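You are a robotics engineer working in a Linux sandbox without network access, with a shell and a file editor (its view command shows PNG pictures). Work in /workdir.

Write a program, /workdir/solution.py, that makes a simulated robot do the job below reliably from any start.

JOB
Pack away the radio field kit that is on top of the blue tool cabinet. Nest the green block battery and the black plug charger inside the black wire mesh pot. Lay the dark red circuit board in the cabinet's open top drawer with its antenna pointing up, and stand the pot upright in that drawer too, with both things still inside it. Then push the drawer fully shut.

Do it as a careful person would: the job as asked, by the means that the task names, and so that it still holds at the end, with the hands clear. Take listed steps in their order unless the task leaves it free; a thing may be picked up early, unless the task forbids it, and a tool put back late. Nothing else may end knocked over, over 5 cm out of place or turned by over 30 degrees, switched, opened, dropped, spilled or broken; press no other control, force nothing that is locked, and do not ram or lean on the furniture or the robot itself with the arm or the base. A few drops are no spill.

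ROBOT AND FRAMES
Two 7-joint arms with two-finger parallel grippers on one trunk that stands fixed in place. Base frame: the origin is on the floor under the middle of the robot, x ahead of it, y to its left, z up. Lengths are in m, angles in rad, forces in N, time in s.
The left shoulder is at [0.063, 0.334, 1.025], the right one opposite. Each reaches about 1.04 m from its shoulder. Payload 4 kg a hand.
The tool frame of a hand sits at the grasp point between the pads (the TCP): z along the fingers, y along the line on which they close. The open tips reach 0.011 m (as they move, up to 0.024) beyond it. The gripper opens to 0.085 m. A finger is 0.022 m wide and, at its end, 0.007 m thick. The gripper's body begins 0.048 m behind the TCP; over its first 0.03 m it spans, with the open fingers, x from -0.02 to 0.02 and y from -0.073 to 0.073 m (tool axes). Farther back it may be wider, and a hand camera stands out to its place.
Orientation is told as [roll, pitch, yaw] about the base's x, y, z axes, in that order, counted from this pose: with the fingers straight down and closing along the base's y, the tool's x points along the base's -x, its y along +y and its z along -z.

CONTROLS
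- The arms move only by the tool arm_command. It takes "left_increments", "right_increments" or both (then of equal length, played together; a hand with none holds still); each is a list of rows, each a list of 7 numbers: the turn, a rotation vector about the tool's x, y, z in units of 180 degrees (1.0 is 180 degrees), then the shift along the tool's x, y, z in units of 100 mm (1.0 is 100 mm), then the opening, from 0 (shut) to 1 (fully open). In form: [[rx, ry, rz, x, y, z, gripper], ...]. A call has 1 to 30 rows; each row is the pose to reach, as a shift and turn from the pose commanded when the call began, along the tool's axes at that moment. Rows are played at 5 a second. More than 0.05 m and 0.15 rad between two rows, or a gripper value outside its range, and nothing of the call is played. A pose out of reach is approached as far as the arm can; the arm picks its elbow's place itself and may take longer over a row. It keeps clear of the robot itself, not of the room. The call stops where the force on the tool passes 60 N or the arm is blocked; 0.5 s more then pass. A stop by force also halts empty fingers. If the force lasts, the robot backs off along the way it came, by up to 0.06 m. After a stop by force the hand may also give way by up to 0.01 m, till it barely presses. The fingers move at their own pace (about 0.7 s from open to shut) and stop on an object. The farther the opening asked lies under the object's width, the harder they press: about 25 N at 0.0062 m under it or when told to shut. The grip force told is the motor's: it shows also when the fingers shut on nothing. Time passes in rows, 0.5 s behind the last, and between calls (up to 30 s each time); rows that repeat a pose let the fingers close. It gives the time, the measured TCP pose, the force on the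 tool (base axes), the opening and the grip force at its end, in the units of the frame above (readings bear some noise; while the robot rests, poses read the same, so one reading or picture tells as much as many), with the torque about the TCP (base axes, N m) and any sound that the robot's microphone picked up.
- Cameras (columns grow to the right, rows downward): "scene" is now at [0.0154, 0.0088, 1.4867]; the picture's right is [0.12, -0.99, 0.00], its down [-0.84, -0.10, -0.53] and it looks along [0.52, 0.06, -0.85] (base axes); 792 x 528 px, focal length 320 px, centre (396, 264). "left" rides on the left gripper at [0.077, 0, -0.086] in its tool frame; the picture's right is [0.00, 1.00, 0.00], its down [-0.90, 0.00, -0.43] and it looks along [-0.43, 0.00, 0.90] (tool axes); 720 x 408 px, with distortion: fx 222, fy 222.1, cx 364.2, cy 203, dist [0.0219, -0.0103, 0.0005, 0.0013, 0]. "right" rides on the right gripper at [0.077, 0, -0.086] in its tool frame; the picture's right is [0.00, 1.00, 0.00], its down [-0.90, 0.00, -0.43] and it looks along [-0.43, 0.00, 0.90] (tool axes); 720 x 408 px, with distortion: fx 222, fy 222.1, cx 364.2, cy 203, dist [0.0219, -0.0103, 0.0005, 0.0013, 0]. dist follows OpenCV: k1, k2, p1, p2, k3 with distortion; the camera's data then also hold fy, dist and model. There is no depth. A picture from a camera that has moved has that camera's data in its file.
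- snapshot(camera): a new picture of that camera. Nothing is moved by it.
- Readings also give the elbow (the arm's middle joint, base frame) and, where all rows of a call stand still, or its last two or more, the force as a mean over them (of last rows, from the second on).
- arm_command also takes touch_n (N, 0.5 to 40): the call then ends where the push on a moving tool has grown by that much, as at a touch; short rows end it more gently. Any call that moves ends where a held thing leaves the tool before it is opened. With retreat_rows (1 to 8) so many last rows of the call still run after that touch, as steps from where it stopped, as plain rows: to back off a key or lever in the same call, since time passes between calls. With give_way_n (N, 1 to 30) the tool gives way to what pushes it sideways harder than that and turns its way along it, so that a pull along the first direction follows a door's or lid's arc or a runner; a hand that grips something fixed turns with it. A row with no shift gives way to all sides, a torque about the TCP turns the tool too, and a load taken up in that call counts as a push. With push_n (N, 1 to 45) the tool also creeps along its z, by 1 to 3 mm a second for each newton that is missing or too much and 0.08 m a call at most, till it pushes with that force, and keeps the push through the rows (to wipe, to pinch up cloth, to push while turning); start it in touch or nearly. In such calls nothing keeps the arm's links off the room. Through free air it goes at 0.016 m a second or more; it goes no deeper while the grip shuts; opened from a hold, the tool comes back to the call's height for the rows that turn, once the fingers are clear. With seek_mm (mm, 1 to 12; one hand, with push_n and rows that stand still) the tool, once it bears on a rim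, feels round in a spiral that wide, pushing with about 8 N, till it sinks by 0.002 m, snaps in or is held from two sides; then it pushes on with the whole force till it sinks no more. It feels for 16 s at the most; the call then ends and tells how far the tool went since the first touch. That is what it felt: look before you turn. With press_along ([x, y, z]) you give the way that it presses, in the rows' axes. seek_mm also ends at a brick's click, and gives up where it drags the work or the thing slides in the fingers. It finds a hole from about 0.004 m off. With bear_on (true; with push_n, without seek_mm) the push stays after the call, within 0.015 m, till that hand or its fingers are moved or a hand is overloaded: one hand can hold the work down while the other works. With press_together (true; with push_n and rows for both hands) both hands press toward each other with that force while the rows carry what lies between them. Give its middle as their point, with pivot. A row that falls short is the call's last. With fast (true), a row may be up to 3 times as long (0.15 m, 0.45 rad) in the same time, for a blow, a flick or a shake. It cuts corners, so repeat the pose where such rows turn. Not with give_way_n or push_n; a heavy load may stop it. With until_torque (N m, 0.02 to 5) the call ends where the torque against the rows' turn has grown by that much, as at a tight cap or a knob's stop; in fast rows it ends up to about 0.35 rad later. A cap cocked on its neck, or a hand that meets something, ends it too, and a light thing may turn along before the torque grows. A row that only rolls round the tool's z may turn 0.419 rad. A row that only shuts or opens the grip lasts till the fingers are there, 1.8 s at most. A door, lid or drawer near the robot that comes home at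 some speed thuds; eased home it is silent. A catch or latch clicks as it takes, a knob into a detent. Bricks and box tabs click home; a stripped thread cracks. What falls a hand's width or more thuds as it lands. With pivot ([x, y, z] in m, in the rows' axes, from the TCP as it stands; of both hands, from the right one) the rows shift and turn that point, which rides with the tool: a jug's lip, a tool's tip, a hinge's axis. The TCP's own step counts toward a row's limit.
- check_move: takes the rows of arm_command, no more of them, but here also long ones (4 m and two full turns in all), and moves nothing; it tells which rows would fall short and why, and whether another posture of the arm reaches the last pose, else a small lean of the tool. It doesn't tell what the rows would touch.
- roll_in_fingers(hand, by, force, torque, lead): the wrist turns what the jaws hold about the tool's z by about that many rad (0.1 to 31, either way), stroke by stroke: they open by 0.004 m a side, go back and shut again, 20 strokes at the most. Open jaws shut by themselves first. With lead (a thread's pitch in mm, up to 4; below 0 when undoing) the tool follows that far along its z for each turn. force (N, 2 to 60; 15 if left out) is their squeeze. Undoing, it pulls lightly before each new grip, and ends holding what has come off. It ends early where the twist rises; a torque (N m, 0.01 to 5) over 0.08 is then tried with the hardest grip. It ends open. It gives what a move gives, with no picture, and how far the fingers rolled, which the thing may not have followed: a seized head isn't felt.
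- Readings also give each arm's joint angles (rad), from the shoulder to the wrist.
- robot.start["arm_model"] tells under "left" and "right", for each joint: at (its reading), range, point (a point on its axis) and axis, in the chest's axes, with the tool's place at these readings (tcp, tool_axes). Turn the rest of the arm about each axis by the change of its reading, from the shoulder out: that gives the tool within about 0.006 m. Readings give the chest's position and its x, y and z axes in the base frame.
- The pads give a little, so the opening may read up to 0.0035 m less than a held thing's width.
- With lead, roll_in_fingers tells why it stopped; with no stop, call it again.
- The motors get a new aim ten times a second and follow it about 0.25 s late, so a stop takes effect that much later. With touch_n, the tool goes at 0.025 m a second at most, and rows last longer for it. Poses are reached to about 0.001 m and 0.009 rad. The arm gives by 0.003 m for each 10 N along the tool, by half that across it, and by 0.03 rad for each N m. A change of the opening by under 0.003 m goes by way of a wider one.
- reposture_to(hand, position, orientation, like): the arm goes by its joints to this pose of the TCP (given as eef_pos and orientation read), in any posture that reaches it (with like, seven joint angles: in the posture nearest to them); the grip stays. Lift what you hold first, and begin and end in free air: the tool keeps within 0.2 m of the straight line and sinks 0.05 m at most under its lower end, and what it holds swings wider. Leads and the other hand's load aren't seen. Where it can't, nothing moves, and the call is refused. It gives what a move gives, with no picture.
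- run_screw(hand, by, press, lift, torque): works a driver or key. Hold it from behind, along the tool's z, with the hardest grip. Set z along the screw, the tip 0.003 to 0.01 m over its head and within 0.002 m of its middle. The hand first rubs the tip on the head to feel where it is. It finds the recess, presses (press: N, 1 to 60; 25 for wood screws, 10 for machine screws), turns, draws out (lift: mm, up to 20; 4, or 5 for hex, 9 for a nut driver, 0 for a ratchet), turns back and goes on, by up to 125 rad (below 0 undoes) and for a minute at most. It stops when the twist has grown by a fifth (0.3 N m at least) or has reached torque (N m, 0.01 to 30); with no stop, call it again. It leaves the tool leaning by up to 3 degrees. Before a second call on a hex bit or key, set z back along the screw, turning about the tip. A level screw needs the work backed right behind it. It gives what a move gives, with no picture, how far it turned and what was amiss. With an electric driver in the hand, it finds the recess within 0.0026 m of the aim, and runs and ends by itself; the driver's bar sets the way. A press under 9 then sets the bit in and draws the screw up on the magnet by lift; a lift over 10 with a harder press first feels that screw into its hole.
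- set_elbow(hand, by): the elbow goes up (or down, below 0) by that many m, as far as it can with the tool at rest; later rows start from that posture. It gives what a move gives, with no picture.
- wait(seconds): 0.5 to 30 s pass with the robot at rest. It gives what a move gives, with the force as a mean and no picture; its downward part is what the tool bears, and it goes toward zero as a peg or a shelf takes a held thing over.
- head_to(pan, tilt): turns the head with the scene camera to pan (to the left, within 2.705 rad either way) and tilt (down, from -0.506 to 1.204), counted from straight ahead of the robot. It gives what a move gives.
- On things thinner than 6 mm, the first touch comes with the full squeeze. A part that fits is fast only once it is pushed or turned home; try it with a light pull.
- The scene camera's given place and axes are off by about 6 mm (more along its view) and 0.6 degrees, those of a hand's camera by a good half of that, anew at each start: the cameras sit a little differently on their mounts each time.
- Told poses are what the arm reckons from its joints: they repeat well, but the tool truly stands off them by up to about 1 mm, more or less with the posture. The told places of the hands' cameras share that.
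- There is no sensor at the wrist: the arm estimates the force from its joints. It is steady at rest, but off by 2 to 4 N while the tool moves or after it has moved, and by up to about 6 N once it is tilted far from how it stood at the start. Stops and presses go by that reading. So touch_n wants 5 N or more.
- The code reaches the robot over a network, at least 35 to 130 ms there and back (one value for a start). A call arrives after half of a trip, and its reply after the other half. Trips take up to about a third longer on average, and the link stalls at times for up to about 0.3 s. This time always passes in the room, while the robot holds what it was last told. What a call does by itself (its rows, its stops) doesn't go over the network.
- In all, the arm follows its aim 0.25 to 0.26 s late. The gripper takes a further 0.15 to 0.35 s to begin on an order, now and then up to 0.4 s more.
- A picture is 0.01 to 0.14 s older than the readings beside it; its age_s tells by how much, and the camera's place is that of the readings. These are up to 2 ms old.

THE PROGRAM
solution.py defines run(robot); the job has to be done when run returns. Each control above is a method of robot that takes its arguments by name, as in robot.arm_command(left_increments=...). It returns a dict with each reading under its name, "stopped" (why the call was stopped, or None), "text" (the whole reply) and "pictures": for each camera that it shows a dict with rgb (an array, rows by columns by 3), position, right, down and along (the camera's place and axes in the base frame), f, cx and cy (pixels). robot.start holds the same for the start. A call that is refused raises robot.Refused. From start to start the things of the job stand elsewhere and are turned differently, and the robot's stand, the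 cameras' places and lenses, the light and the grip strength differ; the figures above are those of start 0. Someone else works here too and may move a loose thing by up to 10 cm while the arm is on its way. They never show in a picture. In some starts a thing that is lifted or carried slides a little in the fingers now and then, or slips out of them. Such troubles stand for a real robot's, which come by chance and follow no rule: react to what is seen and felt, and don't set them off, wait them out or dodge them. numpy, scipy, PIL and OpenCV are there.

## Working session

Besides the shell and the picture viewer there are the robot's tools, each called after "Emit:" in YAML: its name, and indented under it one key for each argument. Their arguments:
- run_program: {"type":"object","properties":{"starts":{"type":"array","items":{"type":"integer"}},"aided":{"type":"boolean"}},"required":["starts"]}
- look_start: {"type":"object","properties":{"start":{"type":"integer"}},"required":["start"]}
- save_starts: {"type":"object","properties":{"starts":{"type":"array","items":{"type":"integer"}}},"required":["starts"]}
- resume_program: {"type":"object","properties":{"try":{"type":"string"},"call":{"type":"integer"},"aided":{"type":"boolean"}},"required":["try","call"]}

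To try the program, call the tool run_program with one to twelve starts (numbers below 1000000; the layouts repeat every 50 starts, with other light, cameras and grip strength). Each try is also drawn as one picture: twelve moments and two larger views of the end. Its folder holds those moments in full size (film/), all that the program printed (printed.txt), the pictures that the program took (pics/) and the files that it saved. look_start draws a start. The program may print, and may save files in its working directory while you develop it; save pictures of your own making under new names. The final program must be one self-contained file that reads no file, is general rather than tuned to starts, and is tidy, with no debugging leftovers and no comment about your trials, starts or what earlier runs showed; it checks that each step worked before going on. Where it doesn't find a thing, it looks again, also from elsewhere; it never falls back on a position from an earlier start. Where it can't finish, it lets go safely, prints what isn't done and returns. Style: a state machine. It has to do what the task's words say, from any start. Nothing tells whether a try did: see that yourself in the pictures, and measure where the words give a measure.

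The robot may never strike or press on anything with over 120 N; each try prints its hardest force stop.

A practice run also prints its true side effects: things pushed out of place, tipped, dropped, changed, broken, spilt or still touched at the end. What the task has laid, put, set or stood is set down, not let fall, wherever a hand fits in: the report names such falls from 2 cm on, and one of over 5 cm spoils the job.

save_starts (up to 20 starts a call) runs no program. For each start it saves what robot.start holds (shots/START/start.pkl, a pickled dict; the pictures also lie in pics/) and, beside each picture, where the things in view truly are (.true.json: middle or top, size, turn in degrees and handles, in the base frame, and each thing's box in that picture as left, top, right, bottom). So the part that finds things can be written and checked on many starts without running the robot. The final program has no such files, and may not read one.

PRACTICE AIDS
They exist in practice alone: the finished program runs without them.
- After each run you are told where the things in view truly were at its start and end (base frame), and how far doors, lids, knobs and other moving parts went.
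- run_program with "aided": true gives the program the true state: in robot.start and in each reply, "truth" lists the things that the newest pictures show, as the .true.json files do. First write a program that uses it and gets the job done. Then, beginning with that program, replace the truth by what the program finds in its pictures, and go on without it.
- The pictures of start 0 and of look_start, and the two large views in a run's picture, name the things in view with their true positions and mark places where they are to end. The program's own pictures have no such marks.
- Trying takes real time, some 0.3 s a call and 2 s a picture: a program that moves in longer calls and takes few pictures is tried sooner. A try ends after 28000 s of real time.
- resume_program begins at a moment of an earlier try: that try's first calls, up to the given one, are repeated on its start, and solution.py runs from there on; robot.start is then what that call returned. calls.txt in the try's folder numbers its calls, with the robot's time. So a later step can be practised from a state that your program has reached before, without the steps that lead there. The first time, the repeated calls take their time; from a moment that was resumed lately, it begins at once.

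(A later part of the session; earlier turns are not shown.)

View /workdir/v/m0.png

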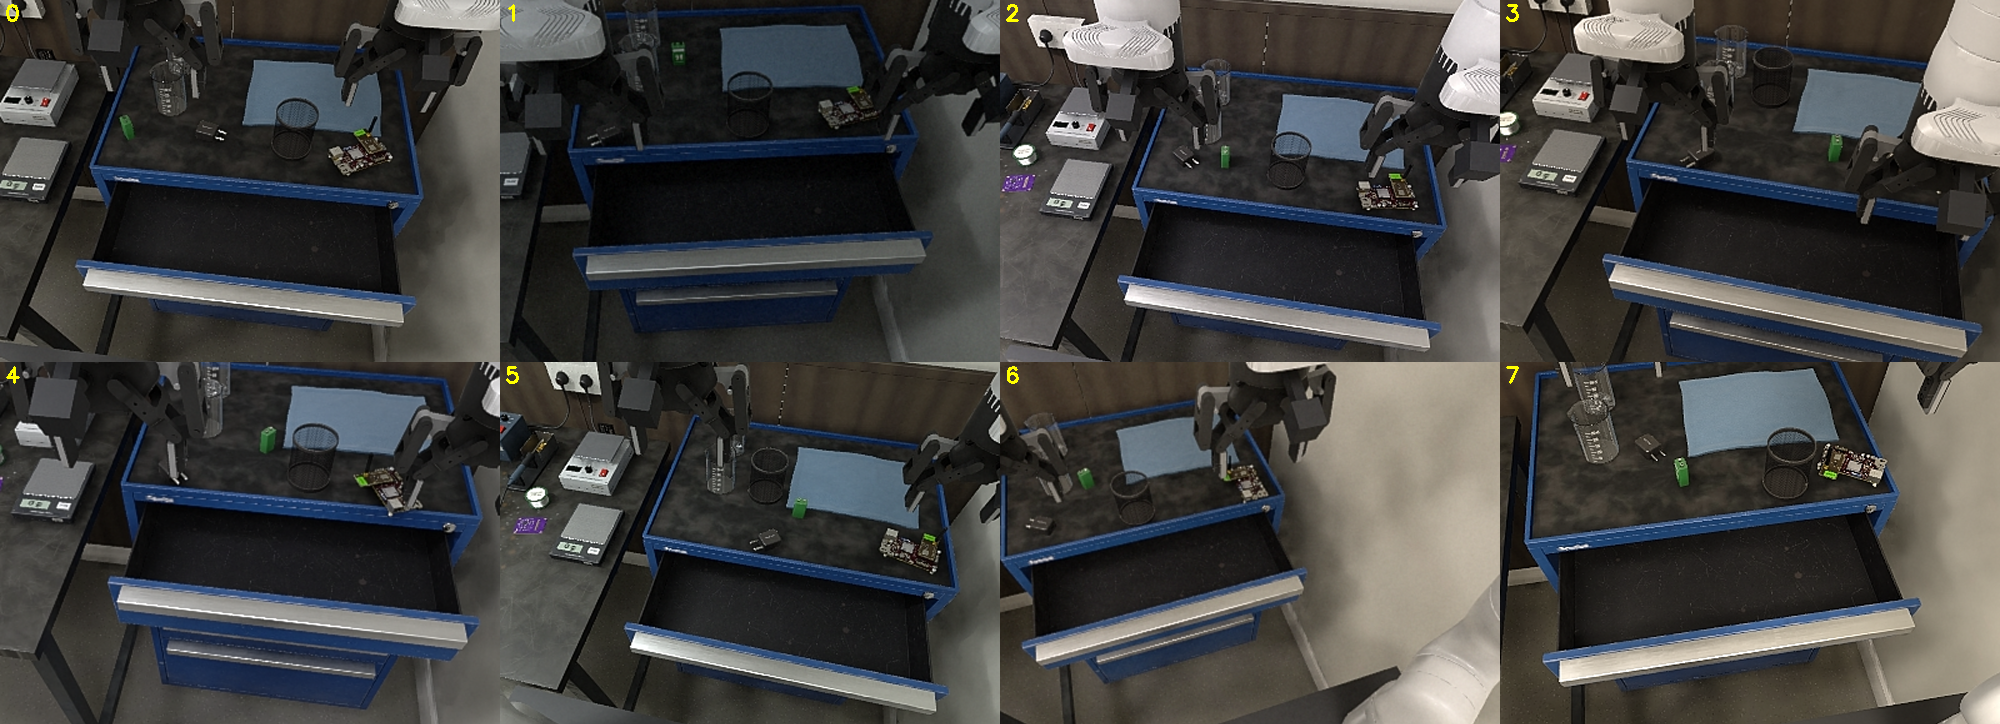

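```bash
cd /workdir; cat > tab2.py <<'E'
import json,pickle,sys,numpy as np
names=set()
for s in range(40):
    T={}
    for c in ['scene','left','right']:
        for t in json.load(open(f'shots/{s}/pics/000_{c}.true.json'))['things']:
            T.setdefault(t['name'],t)
    names|=set(T)
    o=np.array(T['top tool cabinet drawer inside']['top'])
    out=f'{s:2d} cab {o[0]:.3f} {o[1]:+.2f} |'
    for n in ['block battery','plug charger','pen pot','dark red radio development board']:
        if n in T:
            t=T[n];c=np.array(t['centre'])-o
            out+=f" {c[0]:.3f} {c[1]:+.3f} y{t['yaw']:+4.0f} t{t['tilt']} |"
        else: out+=' -- |'
    print(out, [(n,np.round(np.array(T[n]['centre'])-o,3)[:2].tolist()) for n in T if 'beaker' in n and s<12])
print(names)
E
python3 tab2.py
```

```text
 0 cab 0.516 +0.01 | 0.085 +0.273 y +36 t0 | 0.101 +0.095 y-104 t0 | 0.090 -0.075 y -93 t0 | 0.074 -0.216 y +28 t0 | []
 1 cab 0.666 -0.09 | 0.247 +0.122 y -87 t0 | 0.015 +0.263 y+116 t0 | 0.039 -0.008 y-114 t0 | 0.059 -0.216 y +14 t0 | []
 2 cab 0.516 -0.04 | 0.094 +0.140 y-174 t0 | 0.086 +0.230 y-129 t0 | 0.077 +0.000 y-139 t0 | 0.046 -0.217 y  +9 t0 | []
 3 cab 0.666 +0.01 | 0.085 -0.053 y  +8 t0 | 0.016 +0.199 y+140 t0 | 0.247 +0.095 y-177 t0 | 0.078 -0.207 y+159 t0 | []
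 4 cab 0.716 -0.04 | 0.133 +0.065 y+143 t0 | 0.024 +0.236 y-137 t0 | 0.054 -0.020 y -90 t0 | 0.033 -0.175 y+112 t2 | []
 5 cab 0.516 -0.04 | 0.125 +0.003 y +91 t0 | 0.021 +0.065 y+126 t0 | 0.180 +0.087 y-170 t0 | 0.062 -0.238 y -16 t0 | []
 6 cab 0.616 -0.04 | 0.167 +0.125 y+116 t0 | 0.056 +0.244 y +58 t0 | 0.034 +0.025 y-104 t0 | 0.049 -0.259 y +89 t0 | [('empty beaker', [0.184, 0.2])]
 7 cab 0.516 -0.09 | 0.084 +0.051 y-169 t0 | 0.162 +0.101 y-147 t0 | 0.044 -0.133 y -13 t0 | 0.066 -0.267 y+146 t1 | [('empty beaker', [0.184, 0.2])]
 8 cab 0.616 -0.04 | 0.215 +0.051 y +23 t0 | 0.043 +0.294 y+171 t0 | 0.032 -0.032 y  +5 t0 | 0.063 -0.236 y +66 t0 | []
 9 cab 0.766 +0.01 | 0.120 -0.045 y+178 t0 | 0.135 +0.085 y+174 t0 | 0.033 -0.024 y -69 t0 | 0.076 -0.200 y-179 t0 | []
10 cab 0.716 -0.04 | 0.155 +0.276 y-135 t0 | 0.064 +0.205 y+136 t0 | 0.071 +0.045 y+164 t0 | 0.056 -0.212 y+148 t0 | []
11 cab 0.566 -0.04 | 0.147 +0.291 y -71 t0 | 0.077 +0.204 y +71 t0 | 0.038 -0.102 y+164 t0 | 0.075 -0.247 y-163 t0 | [('empty beaker', [0.184, 0.2])]
12 cab 0.566 -0.09 | 0.170 +0.131 y +87 t0 | 0.244 +0.292 y +66 t0 | 0.076 -0.019 y-105 t0 | 0.071 -0.184 y  -3 t0 | []
13 cab 0.666 +0.01 | 0.006 -0.087 y +22 t0 | 0.190 +0.109 y +96 t0 | 0.081 +0.101 y -82 t0 | 0.040 -0.247 y -26 t0 | []
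14 cab 0.516 -0.04 | 0.287 +0.096 y-141 t0 | 0.187 +0.077 y-132 t0 | 0.035 +0.149 y -40 t0 | 0.057 -0.243 y -35 t0 | []
15 cab 0.566 -0.09 | 0.105 +0.274 y-166 t0 | 0.108 +0.128 y -94 t0 | 0.027 +0.077 y +79 t0 | 0.044 -0.248 y +35 t0 | []
16 cab 0.566 -0.04 | 0.023 +0.155 y+110 t0 | 0.152 +0.104 y -99 t0 | 0.042 +0.047 y+105 t0 | 0.057 -0.136 y +50 t0 | []
17 cab 0.516 -0.09 | 0.027 +0.069 y+106 t0 | 0.118 +0.084 y -62 t0 | 0.252 +0.094 y  +0 t0 | 0.051 -0.176 y -41 t0 | []
18 cab 0.666 +0.01 | 0.281 +0.139 y-177 t0 | 0.084 -0.013 y-102 t0 | 0.057 +0.099 y +84 t0 | 0.070 -0.240 y+162 t0 | []
19 cab 0.666 +0.01 | 0.084 +0.240 y +73 t0 | 0.031 +0.245 y -83 t0 | 0.051 +0.034 y+124 t0 | 0.067 -0.278 y +91 t0 | []
20 cab 0.566 -0.04 | 0.074 +0.102 y -15 t0 | 0.029 +0.162 y-153 t0 | 0.056 -0.054 y +47 t0 | 0.065 -0.160 y -90 t0 | []
21 cab 0.566 -0.09 | 0.026 -0.094 y -13 t0 | 0.037 +0.255 y +75 t0 | 0.184 +0.089 y  -4 t0 | 0.068 -0.264 y+167 t1 | []
22 cab 0.716 -0.04 | 0.143 +0.067 y+174 t0 | 0.099 +0.238 y+101 t0 | 0.051 +0.069 y  +8 t0 | 0.066 -0.201 y +81 t0 | []
23 cab 0.716 -0.04 | 0.247 +0.116 y +74 t0 | 0.090 +0.244 y+110 t0 | 0.048 +0.006 y -79 t0 | 0.097 -0.185 y  -3 t0 | []
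24 cab 0.666 -0.09 | 0.143 +0.292 y -17 t0 | 0.086 +0.101 y +47 t0 | 0.036 +0.208 y+140 t0 | 0.069 -0.185 y+175 t0 | []
25 cab 0.666 +0.01 | 0.250 +0.143 y-180 t0 | 0.191 +0.118 y+179 t0 | 0.034 -0.013 y+141 t0 | 0.057 -0.240 y+162 t0 | []
26 cab 0.666 -0.09 | 0.015 -0.018 y -66 t0 | 0.188 +0.115 y +29 t0 | 0.092 -0.025 y -87 t0 | 0.023 -0.240 y  -2 t0 | []
27 cab 0.716 -0.04 | 0.076 +0.140 y -20 t0 | 0.036 +0.220 y +70 t0 | 0.027 -0.013 y +26 t0 | 0.046 -0.148 y +43 t1 | []
28 cab 0.616 -0.04 | 0.247 +0.126 y-136 t0 | 0.266 +0.302 y  +9 t0 | 0.079 -0.008 y -14 t0 | 0.057 -0.198 y +96 t0 | []
29 cab 0.766 +0.01 | 0.028 +0.189 y  +3 t0 | 0.105 +0.135 y -61 t0 | 0.073 +0.004 y +46 t0 | 0.045 -0.225 y+165 t0 | []
30 cab 0.566 -0.09 | 0.255 +0.056 y -76 t0 | 0.033 +0.231 y -98 t0 | 0.132 +0.089 y+102 t0 | 0.022 -0.037 y-180 t0 | []
31 cab 0.666 +0.01 | 0.103 +0.057 y +99 t0 | 0.183 +0.126 y  -1 t0 | 0.077 -0.059 y +32 t0 | 0.060 -0.236 y  +6 t0 | []
32 cab 0.616 -0.04 | 0.248 +0.163 y  +2 t0 | 0.162 +0.101 y +55 t0 | 0.073 -0.013 y+178 t0 | 0.064 -0.256 y+134 t0 | []
33 cab 0.616 -0.04 | 0.184 +0.270 y +16 t0 | 0.080 +0.204 y+140 t0 | 0.070 +0.056 y +25 t0 | 0.040 -0.094 y+174 t0 | []
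34 cab 0.566 -0.09 | 0.098 +0.051 y-126 t0 | 0.231 +0.076 y-137 t0 | 0.054 -0.020 y -90 t0 | 0.046 -0.226 y+143 t0 | []
35 cab 0.566 +0.01 | 0.257 +0.102 y -83 t0 | 0.072 +0.228 y-107 t0 | 0.069 +0.046 y-106 t0 | 0.067 -0.228 y+149 t0 | []
36 cab 0.716 -0.04 | 0.167 +0.092 y+137 t0 | 0.203 +0.288 y  +7 t0 | 0.046 -0.017 y -52 t0 | 0.060 -0.184 y +86 t0 | []
37 cab 0.616 -0.04 | 0.027 +0.289 y -29 t0 | 0.115 +0.120 y -92 t0 | 0.042 +0.013 y +42 t0 | 0.057 -0.136 y+107 t0 | []
38 cab 0.566 -0.04 | 0.233 +0.063 y -56 t0 | 0.116 +0.288 y+143 t0 | 0.072 -0.004 y -16 t0 | 0.055 -0.228 y +56 t0 | []
39 cab 0.566 +0.01 | 0.007 +0.123 y+161 t0 | 0.266 +0.107 y+174 t0 | 0.045 -0.063 y-171 t0 | 0.038 -0.223 y +79 t1 | []
{'stub antenna', 'purple pasted board', 'parts scale', 'top tool cabinet drawer', 'pen pot', 'blue dust cloth', 'TARE key', 'empty beaker', 'plug charger', 'dark red radio development board', 'top tool cabinet drawer inside', 'radio module', 'block battery'}
```

```bash
cd /workdir; mkdir -p dev; cat > dev/base.py <<'E'
import numpy as np, cv2, pickle, time
from scipy.spatial.transform import Rotation as Rot
DOWN=np.diag([-1.,1.,-1.])
def rot(roll=0,pitch=0,yaw=0): return Rot.from_euler('xyz',[roll,pitch,yaw]).as_matrix()@DOWN
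def tool(yaw,tilt=0):
    return Rot.from_euler('z',yaw).as_matrix()@Rot.from_euler('y',tilt).as_matrix()@DOWN
class Arm:
    def __init__(s,robot,side,st):
        s.r=robot;s.side=side;s.st=st;s.g=1.0
    @property
    def p(s): return np.array(s.st['last'][s.side+'_eef_pos'])
    @property
    def R(s): return rot(*s.st['last'][s.side+'_orientation'])
    @property
    def q(s): return np.array(s.st['last'][s.side+'_joint angles'])
    def rows(s,p,R,g,step=0.04,turn=0.13):
        d=s.R.T@(np.asarray(p)-s.p); w=Rot.from_matrix(s.R.T@R).as_rotvec()
        n=int(max(1,np.ceil(np.linalg.norm(d)/step),np.ceil(np.linalg.norm(w)/turn)))
        return [[*(w*k/n/np.pi),*(d*k/n*10),g] for k in range(1,n+1)]
    def go(s,p,R=None,g=None,step=0.04,**kw):
        R=s.R if R is None else R
        if g is not None: s.g=g
        for _ in range(6):
            rows=s.rows(p,R,s.g,step)
            r=s.r.arm_command(**{s.side+'_increments':rows[:30]},**kw); s.st['last']=r
            if r['stopped'] or len(rows)<=30: break
        if r['stopped']: print('stopped',r['stopped'])
        return r
    def grip(s,g,n=4):
        s.g=g
        r=s.r.arm_command(**{s.side+'_increments':[[0,0,0,0,0,0,g]]*n}); s.st['last']=r
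        return r
def truth(r): return {t['name']:t for t in r.get('truth',[])}
E
cat > dev/e1.py <<'E'
def run(robot):
    st={'last':robot.start}
    L,R=Arm(robot,'left',st),Arm(robot,'right',st)
    print(type(robot.start.get('truth')), [m for m in dir(robot) if not m.startswith('_')])
    T=truth(robot.start)
    shots=[]
    def snap(c):
        t=time.time(); r=robot.snapshot(camera=c); shots.append(r); print('snap',len(shots)-1,c,time.time()-t,r['clock'],list(r['pictures']))
        return r
    t=time.time();r=L.go([0.35,0.45,1.2],tool(0));print(time.time()-t,r['text'],list(r.get('pictures',{})))
    r=R.go([0.35,-0.42,1.2],tool(0))
    r=robot.head_to(pan=0,tilt=0.85);print(r['text'],list(r.get('pictures',{})))
    print(snap('scene')['text'])
    for n,A,z in [('block battery',L,0.93),('plug charger',L,0.91),('pen pot',L,0.99),('dark red radio development board',R,0.95)]:
        c=np.array(T[n]['centre'])
        if A is R: L.go([0.35,0.45,1.2],tool(0))
        A.go([c[0],c[1],1.05],tool(0));snap(A.side)
        for yaw in (0,1.2,-1.2):
            A.go([c[0],c[1],1.0],tool(yaw))
            r=A.go([c[0],c[1],max(z,0.96) if n!='plug charger' else 0.93],tool(yaw));snap(A.side);print(n,yaw,A.p,A.q)
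            A.go([c[0],c[1],1.0])
        A.go([c[0],c[1],1.05],tool(0))
    pickle.dump(shots,open('shots.pkl','wb'))
E
cat dev/base.py dev/e1.py > solution.py
```

```text
(no output)
```

Emit:
run_program:
  starts: [0]
  aided: true

```text
start 0: the program crashed; ended at 9 s after 4 calls; force stops 0; side effects: none; picture: runs/003_start0/film.png
truly, at the start (base frame, m): block battery middle [0.601, 0.283, 0.874], turned 36.0 degrees; pen pot middle [0.606, -0.065, 0.899], turned -93.0 degrees; plug charger middle [0.617, 0.105, 0.862], turned -104.0 degrees; dark red radio development board middle [0.59, -0.206, 0.858], turned 28.0 degrees; top tool cabinet drawer inside top [0.516, 0.01, 0.706], turned -90.0 degrees; top tool cabinet drawer middle [0.419, 0.01, 0.741], slid to 0.2 (shut 0.0, open 0.375); stub antenna middle [0.642, -0.224, 0.896], turned 28.0 degrees; radio module middle [0.627, -0.222, 0.867], turned 28.0 degrees; blue dust cloth middle [0.771, -0.112, 0.853], its own corners [[0.655, 0.042, 0.855], [0.653, -0.255, 0.854], [0.877, -0.262, 0.855], [0.879, 0.035, 0.853]], 100% lying open
truly, at the end (base frame, m): block battery middle [0.601, 0.283, 0.874], turned 36.0 degrees; pen pot middle [0.606, -0.065, 0.899], turned -93.0 degrees; plug charger middle [0.617, 0.105, 0.862], turned -104.0 degrees; dark red radio development board middle [0.59, -0.206, 0.858], turned 28.0 degrees; top tool cabinet drawer inside top [0.516, 0.01, 0.706], turned -90.0 degrees; top tool cabinet drawer middle [0.419, 0.01, 0.741], slid to 0.2 (shut 0.0, open 0.375); TARE key middle [0.461, 0.447, 0.822], slid to -0.0 (shut 0.0, open 0.002); parts scale middle [0.515, 0.485, 0.811], turned -90.0 degrees
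truly, parts that move: top tool cabinet drawer slides from 0 (shut) to 375 (open) mm: 200 at the start, 200 to 200 on the way, 200 at the end; TARE key slides from 0 (shut) to 2 (open) mm: -0 at the start, -0 to -0 on the way, -0 at the end
 'list'> ['Refused', 'start']
2.8489904403686523 clock: 3.2
left_eef_pos: [0.3502, 0.4501, 1.1998]
left_orientation: [-0.005, 0.0, -0.005]
left_ft_force: [-0.2, -1.1, 0.3]
left_moment: [0.06, -0.24, -0.03]
left_grip_width: 0.0851
left_gripper_force: 0.0
left_joint angles: [1.449, -0.384, 1.274, 1.377, 0.379, 1.861, 3.063]
left_elbow: [0.051, 0.482, 1.417]
right_eef_pos: [0.4343, -0.1511, 1.139]
right_orientation: [0.0, 0.0, 0.0]
right_ft_force: [0.0, 0.7, -0.8]
right_moment: [-0.02, -0.07, 0.12]
right_grip_width: 0.0851
right_gripper_force: 0.1
right_joint angles: [0.035, 0.291, -0.59, 1.265, 0.161, 1.63, 2.546]
right_elbow: [0.178, -0.332, 1.4289]
left joints allow a turn about the tool's z of: [0.349, -6.283]
chest position: [-0.0001, -0.0001, 1.0247]
chest axes: [[1.0, 0.0, 0.0], [0.0, 1.0, 0.0001], [0.0, -0.0001, 1.0]]
head pan, tilt: [0.122, 1.014] []
stopped stopped in row 8 (right hand): the arm was blocked (upper arm on something outside); the commanded pose is now the measured one
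clock: 8.4
left_eef_pos: [0.3499, 0.4501, 1.1999]
left_orientation: [0.0, -0.002, -0.004]
left_ft_force: [0.1, -0.9, 0.2]
left_moment: [0.23, 0.13, 0.06]
left_grip_width: 0.0851
left_gripper_force: 0.1
left_joint angles: [1.443, -0.38, 1.269, 1.379, 0.38, 1.859, 3.063]
left_elbow: [0.051, 0.4811, 1.4181]
right_eef_pos: [0.3532, -0.4075, 1.1985]
right_orientation: [-0.007, -0.004, -0.005]
right_ft_force: [1.5, 2.2, -0.2]
right_moment: [-0.45, 0.25, 0.17]
right_grip_width: 0.0851
right_gripper_force: 0.0
right_joint angles: [-1.562, 0.267, -1.698, 1.36, 0.279, 1.805, 3.063]
right_elbow: [0.048, -0.435, 1.4319]
the right upper arm leant on something, up to 7 N
chest position: [-0.0002, 0.0002, 1.0247]
chest axes: [[1.0, 0.0, 0.0001], [0.0, 1.0, -0.0002], [-0.0001, 0.0002, 1.0]]
head pan, tilt: [0.002, 0.852]
stops so far: 1 []
Traceback (most recent call last):
  File "solution.py", line 46, in run
    print(snap('scene')['text'])
          ~~~~^^^^^^^^^
  File "solution.py", line 41, in snap
    t=time.time(); r=robot.snapshot(camera=c); shots.append(r); print('snap',len(shots)-1,c,time.time()-t,r['clock'],list(r['pictures']))
                                                                                                          ~^^^^^^^^^
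KeyError: 'clock'
```

View /workdir/runs/003_start0/film.png

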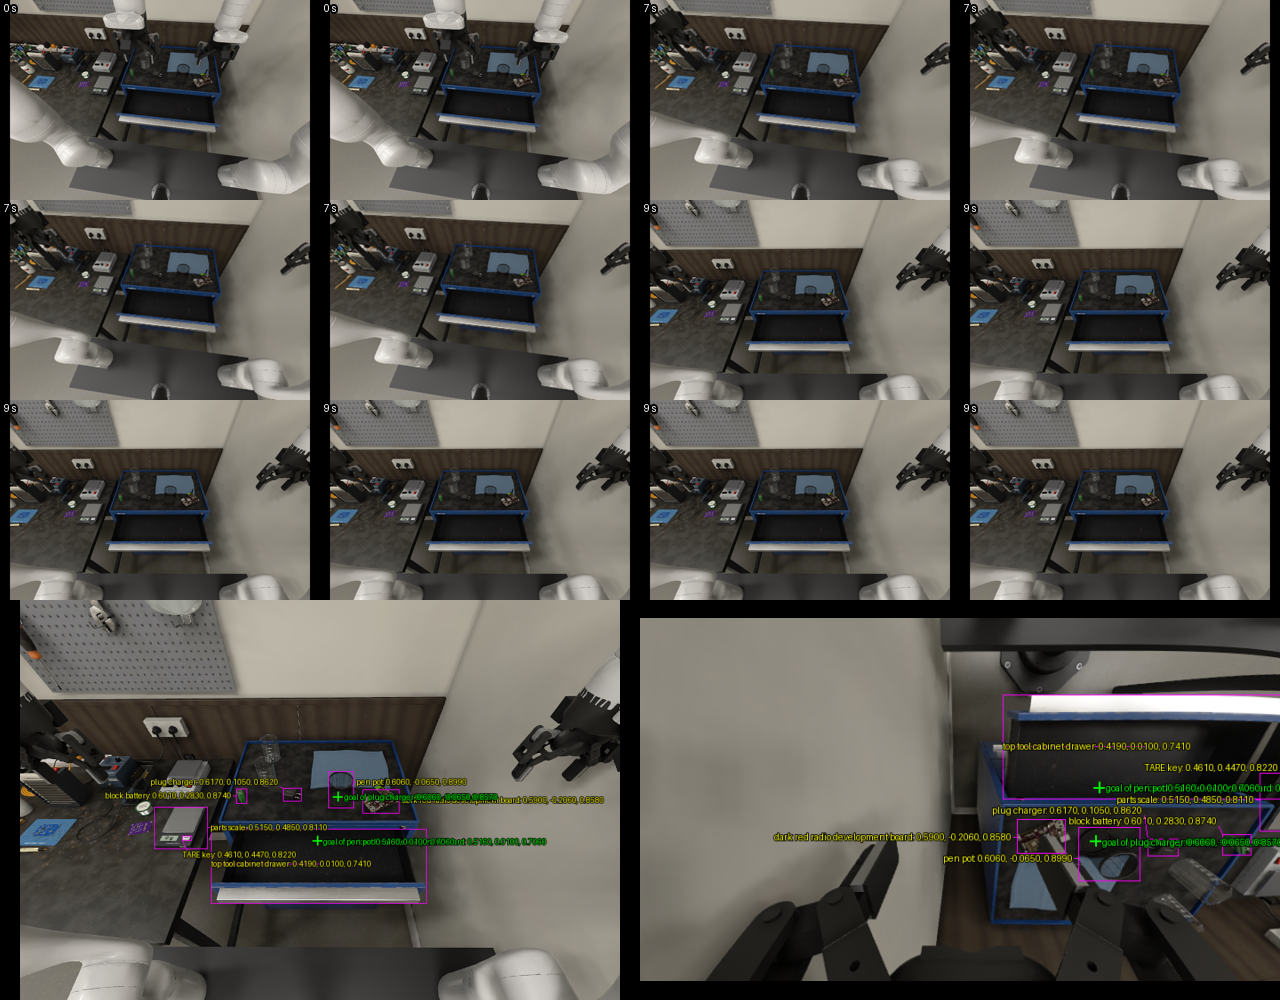

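```bash
cd /workdir; ls -R runs/003_start0 | head -50; cat runs/003_start0/calls.txt | cut -c1-300
```

```text
runs/003_start0:
calls.txt
film
film.png
pics
printed.txt
solution.py

runs/003_start0/film:
00_0s.png
01_0s.png
02_7s.png
03_7s.png
04_7s.png
05_7s.png
06_9s.png
07_9s.png
08_9s.png
09_9s.png
10_9s.png
11_9s.png

runs/003_start0/pics:
000_left.json
000_left.png
000_right.json
000_right.png
000_scene.json
000_scene.png
005_scene.json
005_scene.png
1 3.2 s arm_command
2 7.2 s arm_command
3 8.4 s head_to
4 8.5 s snapshot
```

```bash
cd /workdir; cat > dev/e1.py <<'E'
def run(robot):
    st={'last':robot.start}
    L,R=Arm(robot,'left',st),Arm(robot,'right',st)
    T=truth(robot.start)
    shots=[]
    def snap(c):
        t=time.time(); r=robot.snapshot(camera=c); r['state']={k:v for k,v in st['last'].items() if k!='pictures'}; shots.append(r); print('snap',len(shots)-1,c,round(time.time()-t,1))
        return r
    r=L.go([0.4,0.45,1.15],tool(0.7))
    r=R.go([0.4,-0.33,1.15],tool(0.5))
    r=robot.head_to(pan=0,tilt=0.85)
    r=snap('scene'); print(r.keys(), r['text'])
    for n,A,z in [('block battery',L,0.93),('plug charger',L,0.91),('pen pot',L,0.99),('dark red radio development board',R,0.95)]:
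        c=np.array(T[n]['centre'])
        if A is R: L.go([0.4,0.45,1.15],tool(0.7))
        A.go([c[0],c[1],1.05],tool(0.3));snap(A.side)
        for yaw in (0.3,1.6,2.9):
            A.go([c[0],c[1],1.0],tool(yaw))
            r=A.go([c[0],c[1],z]);snap(A.side);print(n,yaw,A.p,A.q,r[A.side+'_elbow'])
            A.go([c[0],c[1],1.0])
        A.go([c[0],c[1],1.05],tool(0.3))
    print(robot.check_move(right_increments=[[0,0,0,-3,0,0,1]]))
    pickle.dump(shots,open('shots.pkl','wb'))
E
cat dev/base.py dev/e1.py > solution.py
```

```text
(no output)
```

Emit:
run_program:
  starts: [0]
  aided: true

```text
start 0: the program ran to its end; ended at 93 s after 66 calls; force stops 0; side effects: none; picture: runs/004_start0/film.png
truly, at the start (base frame, m): block battery middle [0.601, 0.283, 0.874], turned 36.0 degrees; pen pot middle [0.606, -0.065, 0.899], turned -93.0 degrees; plug charger middle [0.617, 0.105, 0.862], turned -104.0 degrees; dark red radio development board middle [0.59, -0.206, 0.858], turned 28.0 degrees; top tool cabinet drawer inside top [0.516, 0.01, 0.706], turned -90.0 degrees; top tool cabinet drawer middle [0.419, 0.01, 0.741], slid to 0.2 (shut 0.0, open 0.375); stub antenna middle [0.642, -0.224, 0.896], turned 28.0 degrees; radio module middle [0.627, -0.222, 0.867], turned 28.0 degrees; blue dust cloth middle [0.771, -0.112, 0.853], its own corners [[0.655, 0.042, 0.855], [0.653, -0.255, 0.854], [0.877, -0.262, 0.855], [0.879, 0.035, 0.853]], 100% lying open
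truly, at the end (base frame, m): block battery middle [0.601, 0.283, 0.874], turned 36.0 degrees; pen pot middle [0.606, -0.065, 0.899], turned -93.0 degrees; plug charger middle [0.617, 0.105, 0.862], turned -104.0 degrees; dark red radio development board middle [0.59, -0.206, 0.858], turned 28.0 degrees; top tool cabinet drawer inside top [0.516, 0.01, 0.706], turned -90.0 degrees; top tool cabinet drawer middle [0.419, 0.01, 0.741], slid to 0.2 (shut 0.0, open 0.375); stub antenna middle [0.642, -0.224, 0.896], turned 28.0 degrees; radio module middle [0.627, -0.222, 0.867], turned 28.0 degrees; blue dust cloth middle [0.771, -0.112, 0.853], its own corners [[0.655, 0.042, 0.855], [0.653, -0.255, 0.854], [0.877, -0.262, 0.855], [0.879, 0.035, 0.853]], 100% lying open; TARE key middle [0.461, 0.447, 0.822], slid to -0.0 (shut 0.0, open 0.002); parts scale middle [0.515, 0.485, 0.811], turned -90.0 degrees; purple pasted board middle [0.515, 0.64, 0.801], turned -78.0 degrees; hot plate switch middle [0.686, 0.508, 0.844], turned to -12.0 degrees (shut -12.0, open 12.0); hot plate heat knob middle [0.684, 0.546, 0.849], turned to -0.0 degrees (shut -120.0, open 120.0); solder reel middle [0.595, 0.655, 0.813], turned -70.0 degrees
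truly, parts that move: top tool cabinet drawer slides from 0 (shut) to 375 (open) mm: 200 at the start, 200 to 200 on the way, 200 at the end; TARE key slides from 0 (shut) to 2 (open) mm: -0 at the start, -0 to -0 on the way, -0 at the end; hot plate switch turns from -12 (shut) to 12 (open) degrees: -12 at the start, -12 to -12 on the way, -12 at the end; hot plate heat knob turns from -120 (shut) to 120 (open) degrees: -0 at the start, -0 to -0 on the way, -0 at the end; hot plate cooling rotor turns from 0 (shut) to 360 (open) degrees: 0 at the start, 0 to 0 on the way, 0 at the end; second tool cabinet drawer slides from 0 (shut) to 375 (open) mm: 0 at the start, 0 to 0 on the way, 0 at the end
0.874], 'size': [0.026, 0.018, 0.048], 'yaw': 36.0, 'tilt': 0, 'foot_top_z': [0.85, 0.898]}, {'name': 'pen pot', 'centre': [0.606, -0.065, 0.899], 'size': [0.08, 0.08, 0.098], 'yaw': -93.0, 'tilt': 0, 'foot_top_z': [0.85, 0.948]}, {'name': 'plug charger', 'centre': [0.617, 0.105, 0.862], 'size': [0.062, 0.036, 0.024], 'yaw': -104.0, 'tilt': 0, 'foot_top_z': [0.85, 0.874]}, {'name': 'dark red radio development board', 'centre': [0.59, -0.206, 0.858], 'size': [0.061, 0.116, 0.016], 'yaw': 28.0, 'tilt': 0, 'foot_top_z': [0.85, 0.865]}, {'name': 'top tool cabinet drawer inside', 'top': [0.516, 0.01, 0.706], 'size': [0.58, 0.402], 'yaw': -90.0}, {'name': 'top tool cabinet drawer', 'centre': [0.419, 0.01, 0.741], 'handles': [[0.263, 0.01, 0.802]], 'moves': 'slides', 'axis': [-1.0, 0.0, 0.0], 'now': 0.2, 'shut_open': [0.0, 0.375]}, {'name': 'stub antenna', 'centre': [0.642, -0.224, 0.896], 'size': [0.008, 0.008, 0.049], 'yaw': 28.0, 'tilt': 0, 'foot_top_z': [0.872, 0.92]}, {'name': 'radio module', 'centre': [0.627, -0.222, 0.867], 'size': [0.066, 0.031, 0.009], 'yaw': 28.0, 'tilt':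 0, 'foot_top_z': [0.862, 0.871]}, {'name': 'blue dust cloth', 'centre': [0.771, -0.112, 0.853], 'corners': [[0.877, -0.262, 0.855], [0.879, 0.035, 0.853], [0.655, 0.042, 0.855], [0.653, -0.255, 0.854]], 'top_z': 0.855, 'own_corners': [[0.655, 0.042, 0.855], [0.653, -0.255, 0.854], [0.877, -0.262, 0.855], [0.879, 0.035, 0.853]], 'lies_open': 1.0}, {'name': 'TARE key', 'centre': [0.461, 0.447, 0.822], 'handles': [[0.461, 0.447, 0.824]], 'moves': 'slides', 'axis': [0.0, 0.0, -1.0], 'now': -0.0, 'shut_open': [0.0, 0.002]}, {'name': 'parts scale', 'centre': [0.515, 0.485, 0.811], 'size': [0.12, 0.165, 0.023], 'yaw': -90.0, 'tilt': 0, 'foot_top_z': [0.8, 0.823]}, {'name': 'purple pasted board', 'centre': [0.515, 0.64, 0.801], 'size': [0.07, 0.05, 0.002], 'yaw': -78.0, 'tilt': 0, 'foot_top_z': [0.8, 0.802]}, {'name': 'hot plate switch', 'centre': [0.686, 0.508, 0.844], 'handles': [[0.685, 0.508, 0.847]], 'moves': 'turns', 'axis': [0.0, 1.0, 0.0], 'pivot': [0.686, 0.508, 0.843], 'now': -12.0, 'shut_open': [-12.0, 12.0]}, {'name': 'hot plate heat knob', 'centre': [0.684, 0.546, 0.849], 'handles': [[0.684, 0.546, 0.85]], 'moves': 'turns', 'axis': [0.0, 0.0, -1.0], 'pivot': [0.684, 0.546, 0.842], 'now': -0.0, 'shut_open': [-120.0, 120.0]}, {'name': 'solder reel', 'centre': [0.595, 0.655, 0.813], 'size': [0.054, 0.054, 0.026], 'yaw': -70.0, 'tilt': 0, 'foot_top_z': [0.8, 0.826]}], 'pictures': {}}
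```

```bash
cd /workdir; cut -c1-330 runs/004_start0/printed.txt; ls runs/004_start0 runs/004_start0/pics | tr '\n' ' '; python3 - <<'E'
import pickle,cv2,numpy as np,glob
S=pickle.load(open(glob.glob('runs/004_start0/**/shots.pkl',recursive=True)[0],'rb'))
ims=[list(s['pictures'].values())[0]['rgb'][...,::-1] for s in S]
for k,n in enumerate(['bat','chg','pot','brd']):
    a=ims[1+4*k:5+4*k]
    cv2.imwrite(f'v/{n}.png',np.vstack([np.hstack(a[:2]),np.hstack(a[2:])]))
cv2.imwrite('v/sc.png',cv2.resize(ims[0],None,fx=2,fy=2,interpolation=cv2.INTER_CUBIC))
E
```

```text
stopped stopped in row 5 (right hand): the arm was blocked (upper arm on something outside); the commanded pose is now the measured one
snap 0 scene 1.2
dict_keys(['stopped', 'text', 'taken', 'truth', 'pictures', 'state']) taken
snap 1 left 1.4
snap 2 left 1.2
block battery 0.3 [0.6007 0.2841 0.9309] [ 0.223  0.646  0.25   1.332 -0.162  1.183  2.88 ] [0.309, 0.2789, 1.3601]
snap 3 left 1.3
block battery 1.6 [0.6006 0.2829 0.9296] [ 0.382  0.681  0.543  1.339 -0.354  1.22   1.723] [0.3099, 0.2357, 1.3501]
snap 4 left 1.3
block battery 2.9 [0.6015 0.2839 0.9299] [ 0.518  0.75   0.833  1.335 -0.552  1.297  0.567] [0.316, 0.1929, 1.329]
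snap 5 left 1.7
snap 6 left 1.2
plug charger 0.3 [0.6172 0.105  0.9102] [ 0.494  0.805  0.248  1.094 -0.19   1.264  2.578] [0.3302, 0.1909, 1.3159]
snap 7 left 1.3
plug charger 1.6 [0.6172 0.1049 0.9105] [ 0.604  0.829  0.487  1.094 -0.365  1.302  1.382] [0.3208, 0.1579, 1.3071]
snap 8 left 1.2
plug charger 2.9 [0.6172 0.1045 0.9104] [ 0.719  0.881  0.766  1.105 -0.576  1.358  0.211] [0.3111, 0.12, 1.289]
snap 9 left 1.1
snap 10 left 1.2
pen pot 0.3 [ 0.606  -0.0659  0.99  ] [ 0.661  1.065  0.274  0.279 -0.243  1.808  2.255] [0.3538, 0.1079, 1.2271]
snap 11 left 1.1
pen pot 1.6 [ 0.6062 -0.0651  0.9898] [ 0.667  1.058  0.325  0.298 -0.293  1.799  0.969] [0.352, 0.107, 1.23]
snap 12 left 1.2
pen pot 2.9 [ 0.6058 -0.0648  0.9908] [ 0.675  1.059  0.38   0.293 -0.34   1.808 -0.326] [0.3508, 0.1041, 1.229]
stopped stopped in row 2 (right hand): the arm was blocked; the commanded pose is now the measured one
snap 13 right 1.2
stopped stopped in row 3 (right hand): the arm was blocked; the commanded pose is now the measured one
snap 14 right 1.5
dark red radio development board 0.3 [ 0.59   -0.2069  0.9506] [-0.223  0.815 -0.979  1.283  0.709  1.375  2.801] [0.3529, -0.405, 1.317]
stopped stopped in row 5 (right hand): the arm was blocked; the commanded pose is now the measured one
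stopped stopped in row 2 (right hand): the arm was blocked (forearm on something outside); the commanded pose is now the measured one
snap 15 right 1.7
dark red radio development board 1.6 [ 0.5895 -0.1844  0.979 ] [-0.262  1.121 -1.651  1.216  1.213  1.791  3.03 ] [0.4198, -0.4389, 1.2141]
stopped stopped in row 1 (right hand): the arm was blocked (forearm on something outside); the commanded pose is now the measured one
stopped stopped in row 2 (right hand): the arm was blocked; the commanded pose is now the measured one
snap 16 right 1.2
dark red radio development board 2.9 [ 0.5882 -0.185   0.9817] [-0.255  1.136 -1.696  1.236  1.262  1.826  3.032] [0.4238, -0.4381, 1.2079]
{'stopped': None, 'text': 'right hand would fall short: row 1 (row 1: joint 6, 7 at its end (1 is at the shoulder); short by 0.192 m and 0.0 rad; no clear posture reaches the last pose from here)', 'right hand would fall short': 'row 1 (row 1: joint 6, 7 at its end (1 is at the shoulder); short by 0.192 m and 0.0 rad; no clear p
runs/004_start0: calls.txt film film.png pics printed.txt shots.pkl solution.py  runs/004_start0/pics: 000_left.json 000_left.png 000_right.json 000_right.png 000_scene.json 000_scene.png 005_scene.json 005_scene.png 007_left.json 007_left.png 010_left.json 010_left.png 015_left.json 015_left.png 020_left.json 020_left.png 026_left.json 026_left.png 029_left.json 029_left.png 034_left.json 034_left.png 039_left.json 039_left.png 044_left.json 044_left.png 047_left.json 047_left.png 052_left.json 052_left.png 057_left.json 057_left.png 064_right.json 064_right.png 068_right.json 068_right.png 073_right.json 073_right.png 077_right.json 077_right.png 
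```

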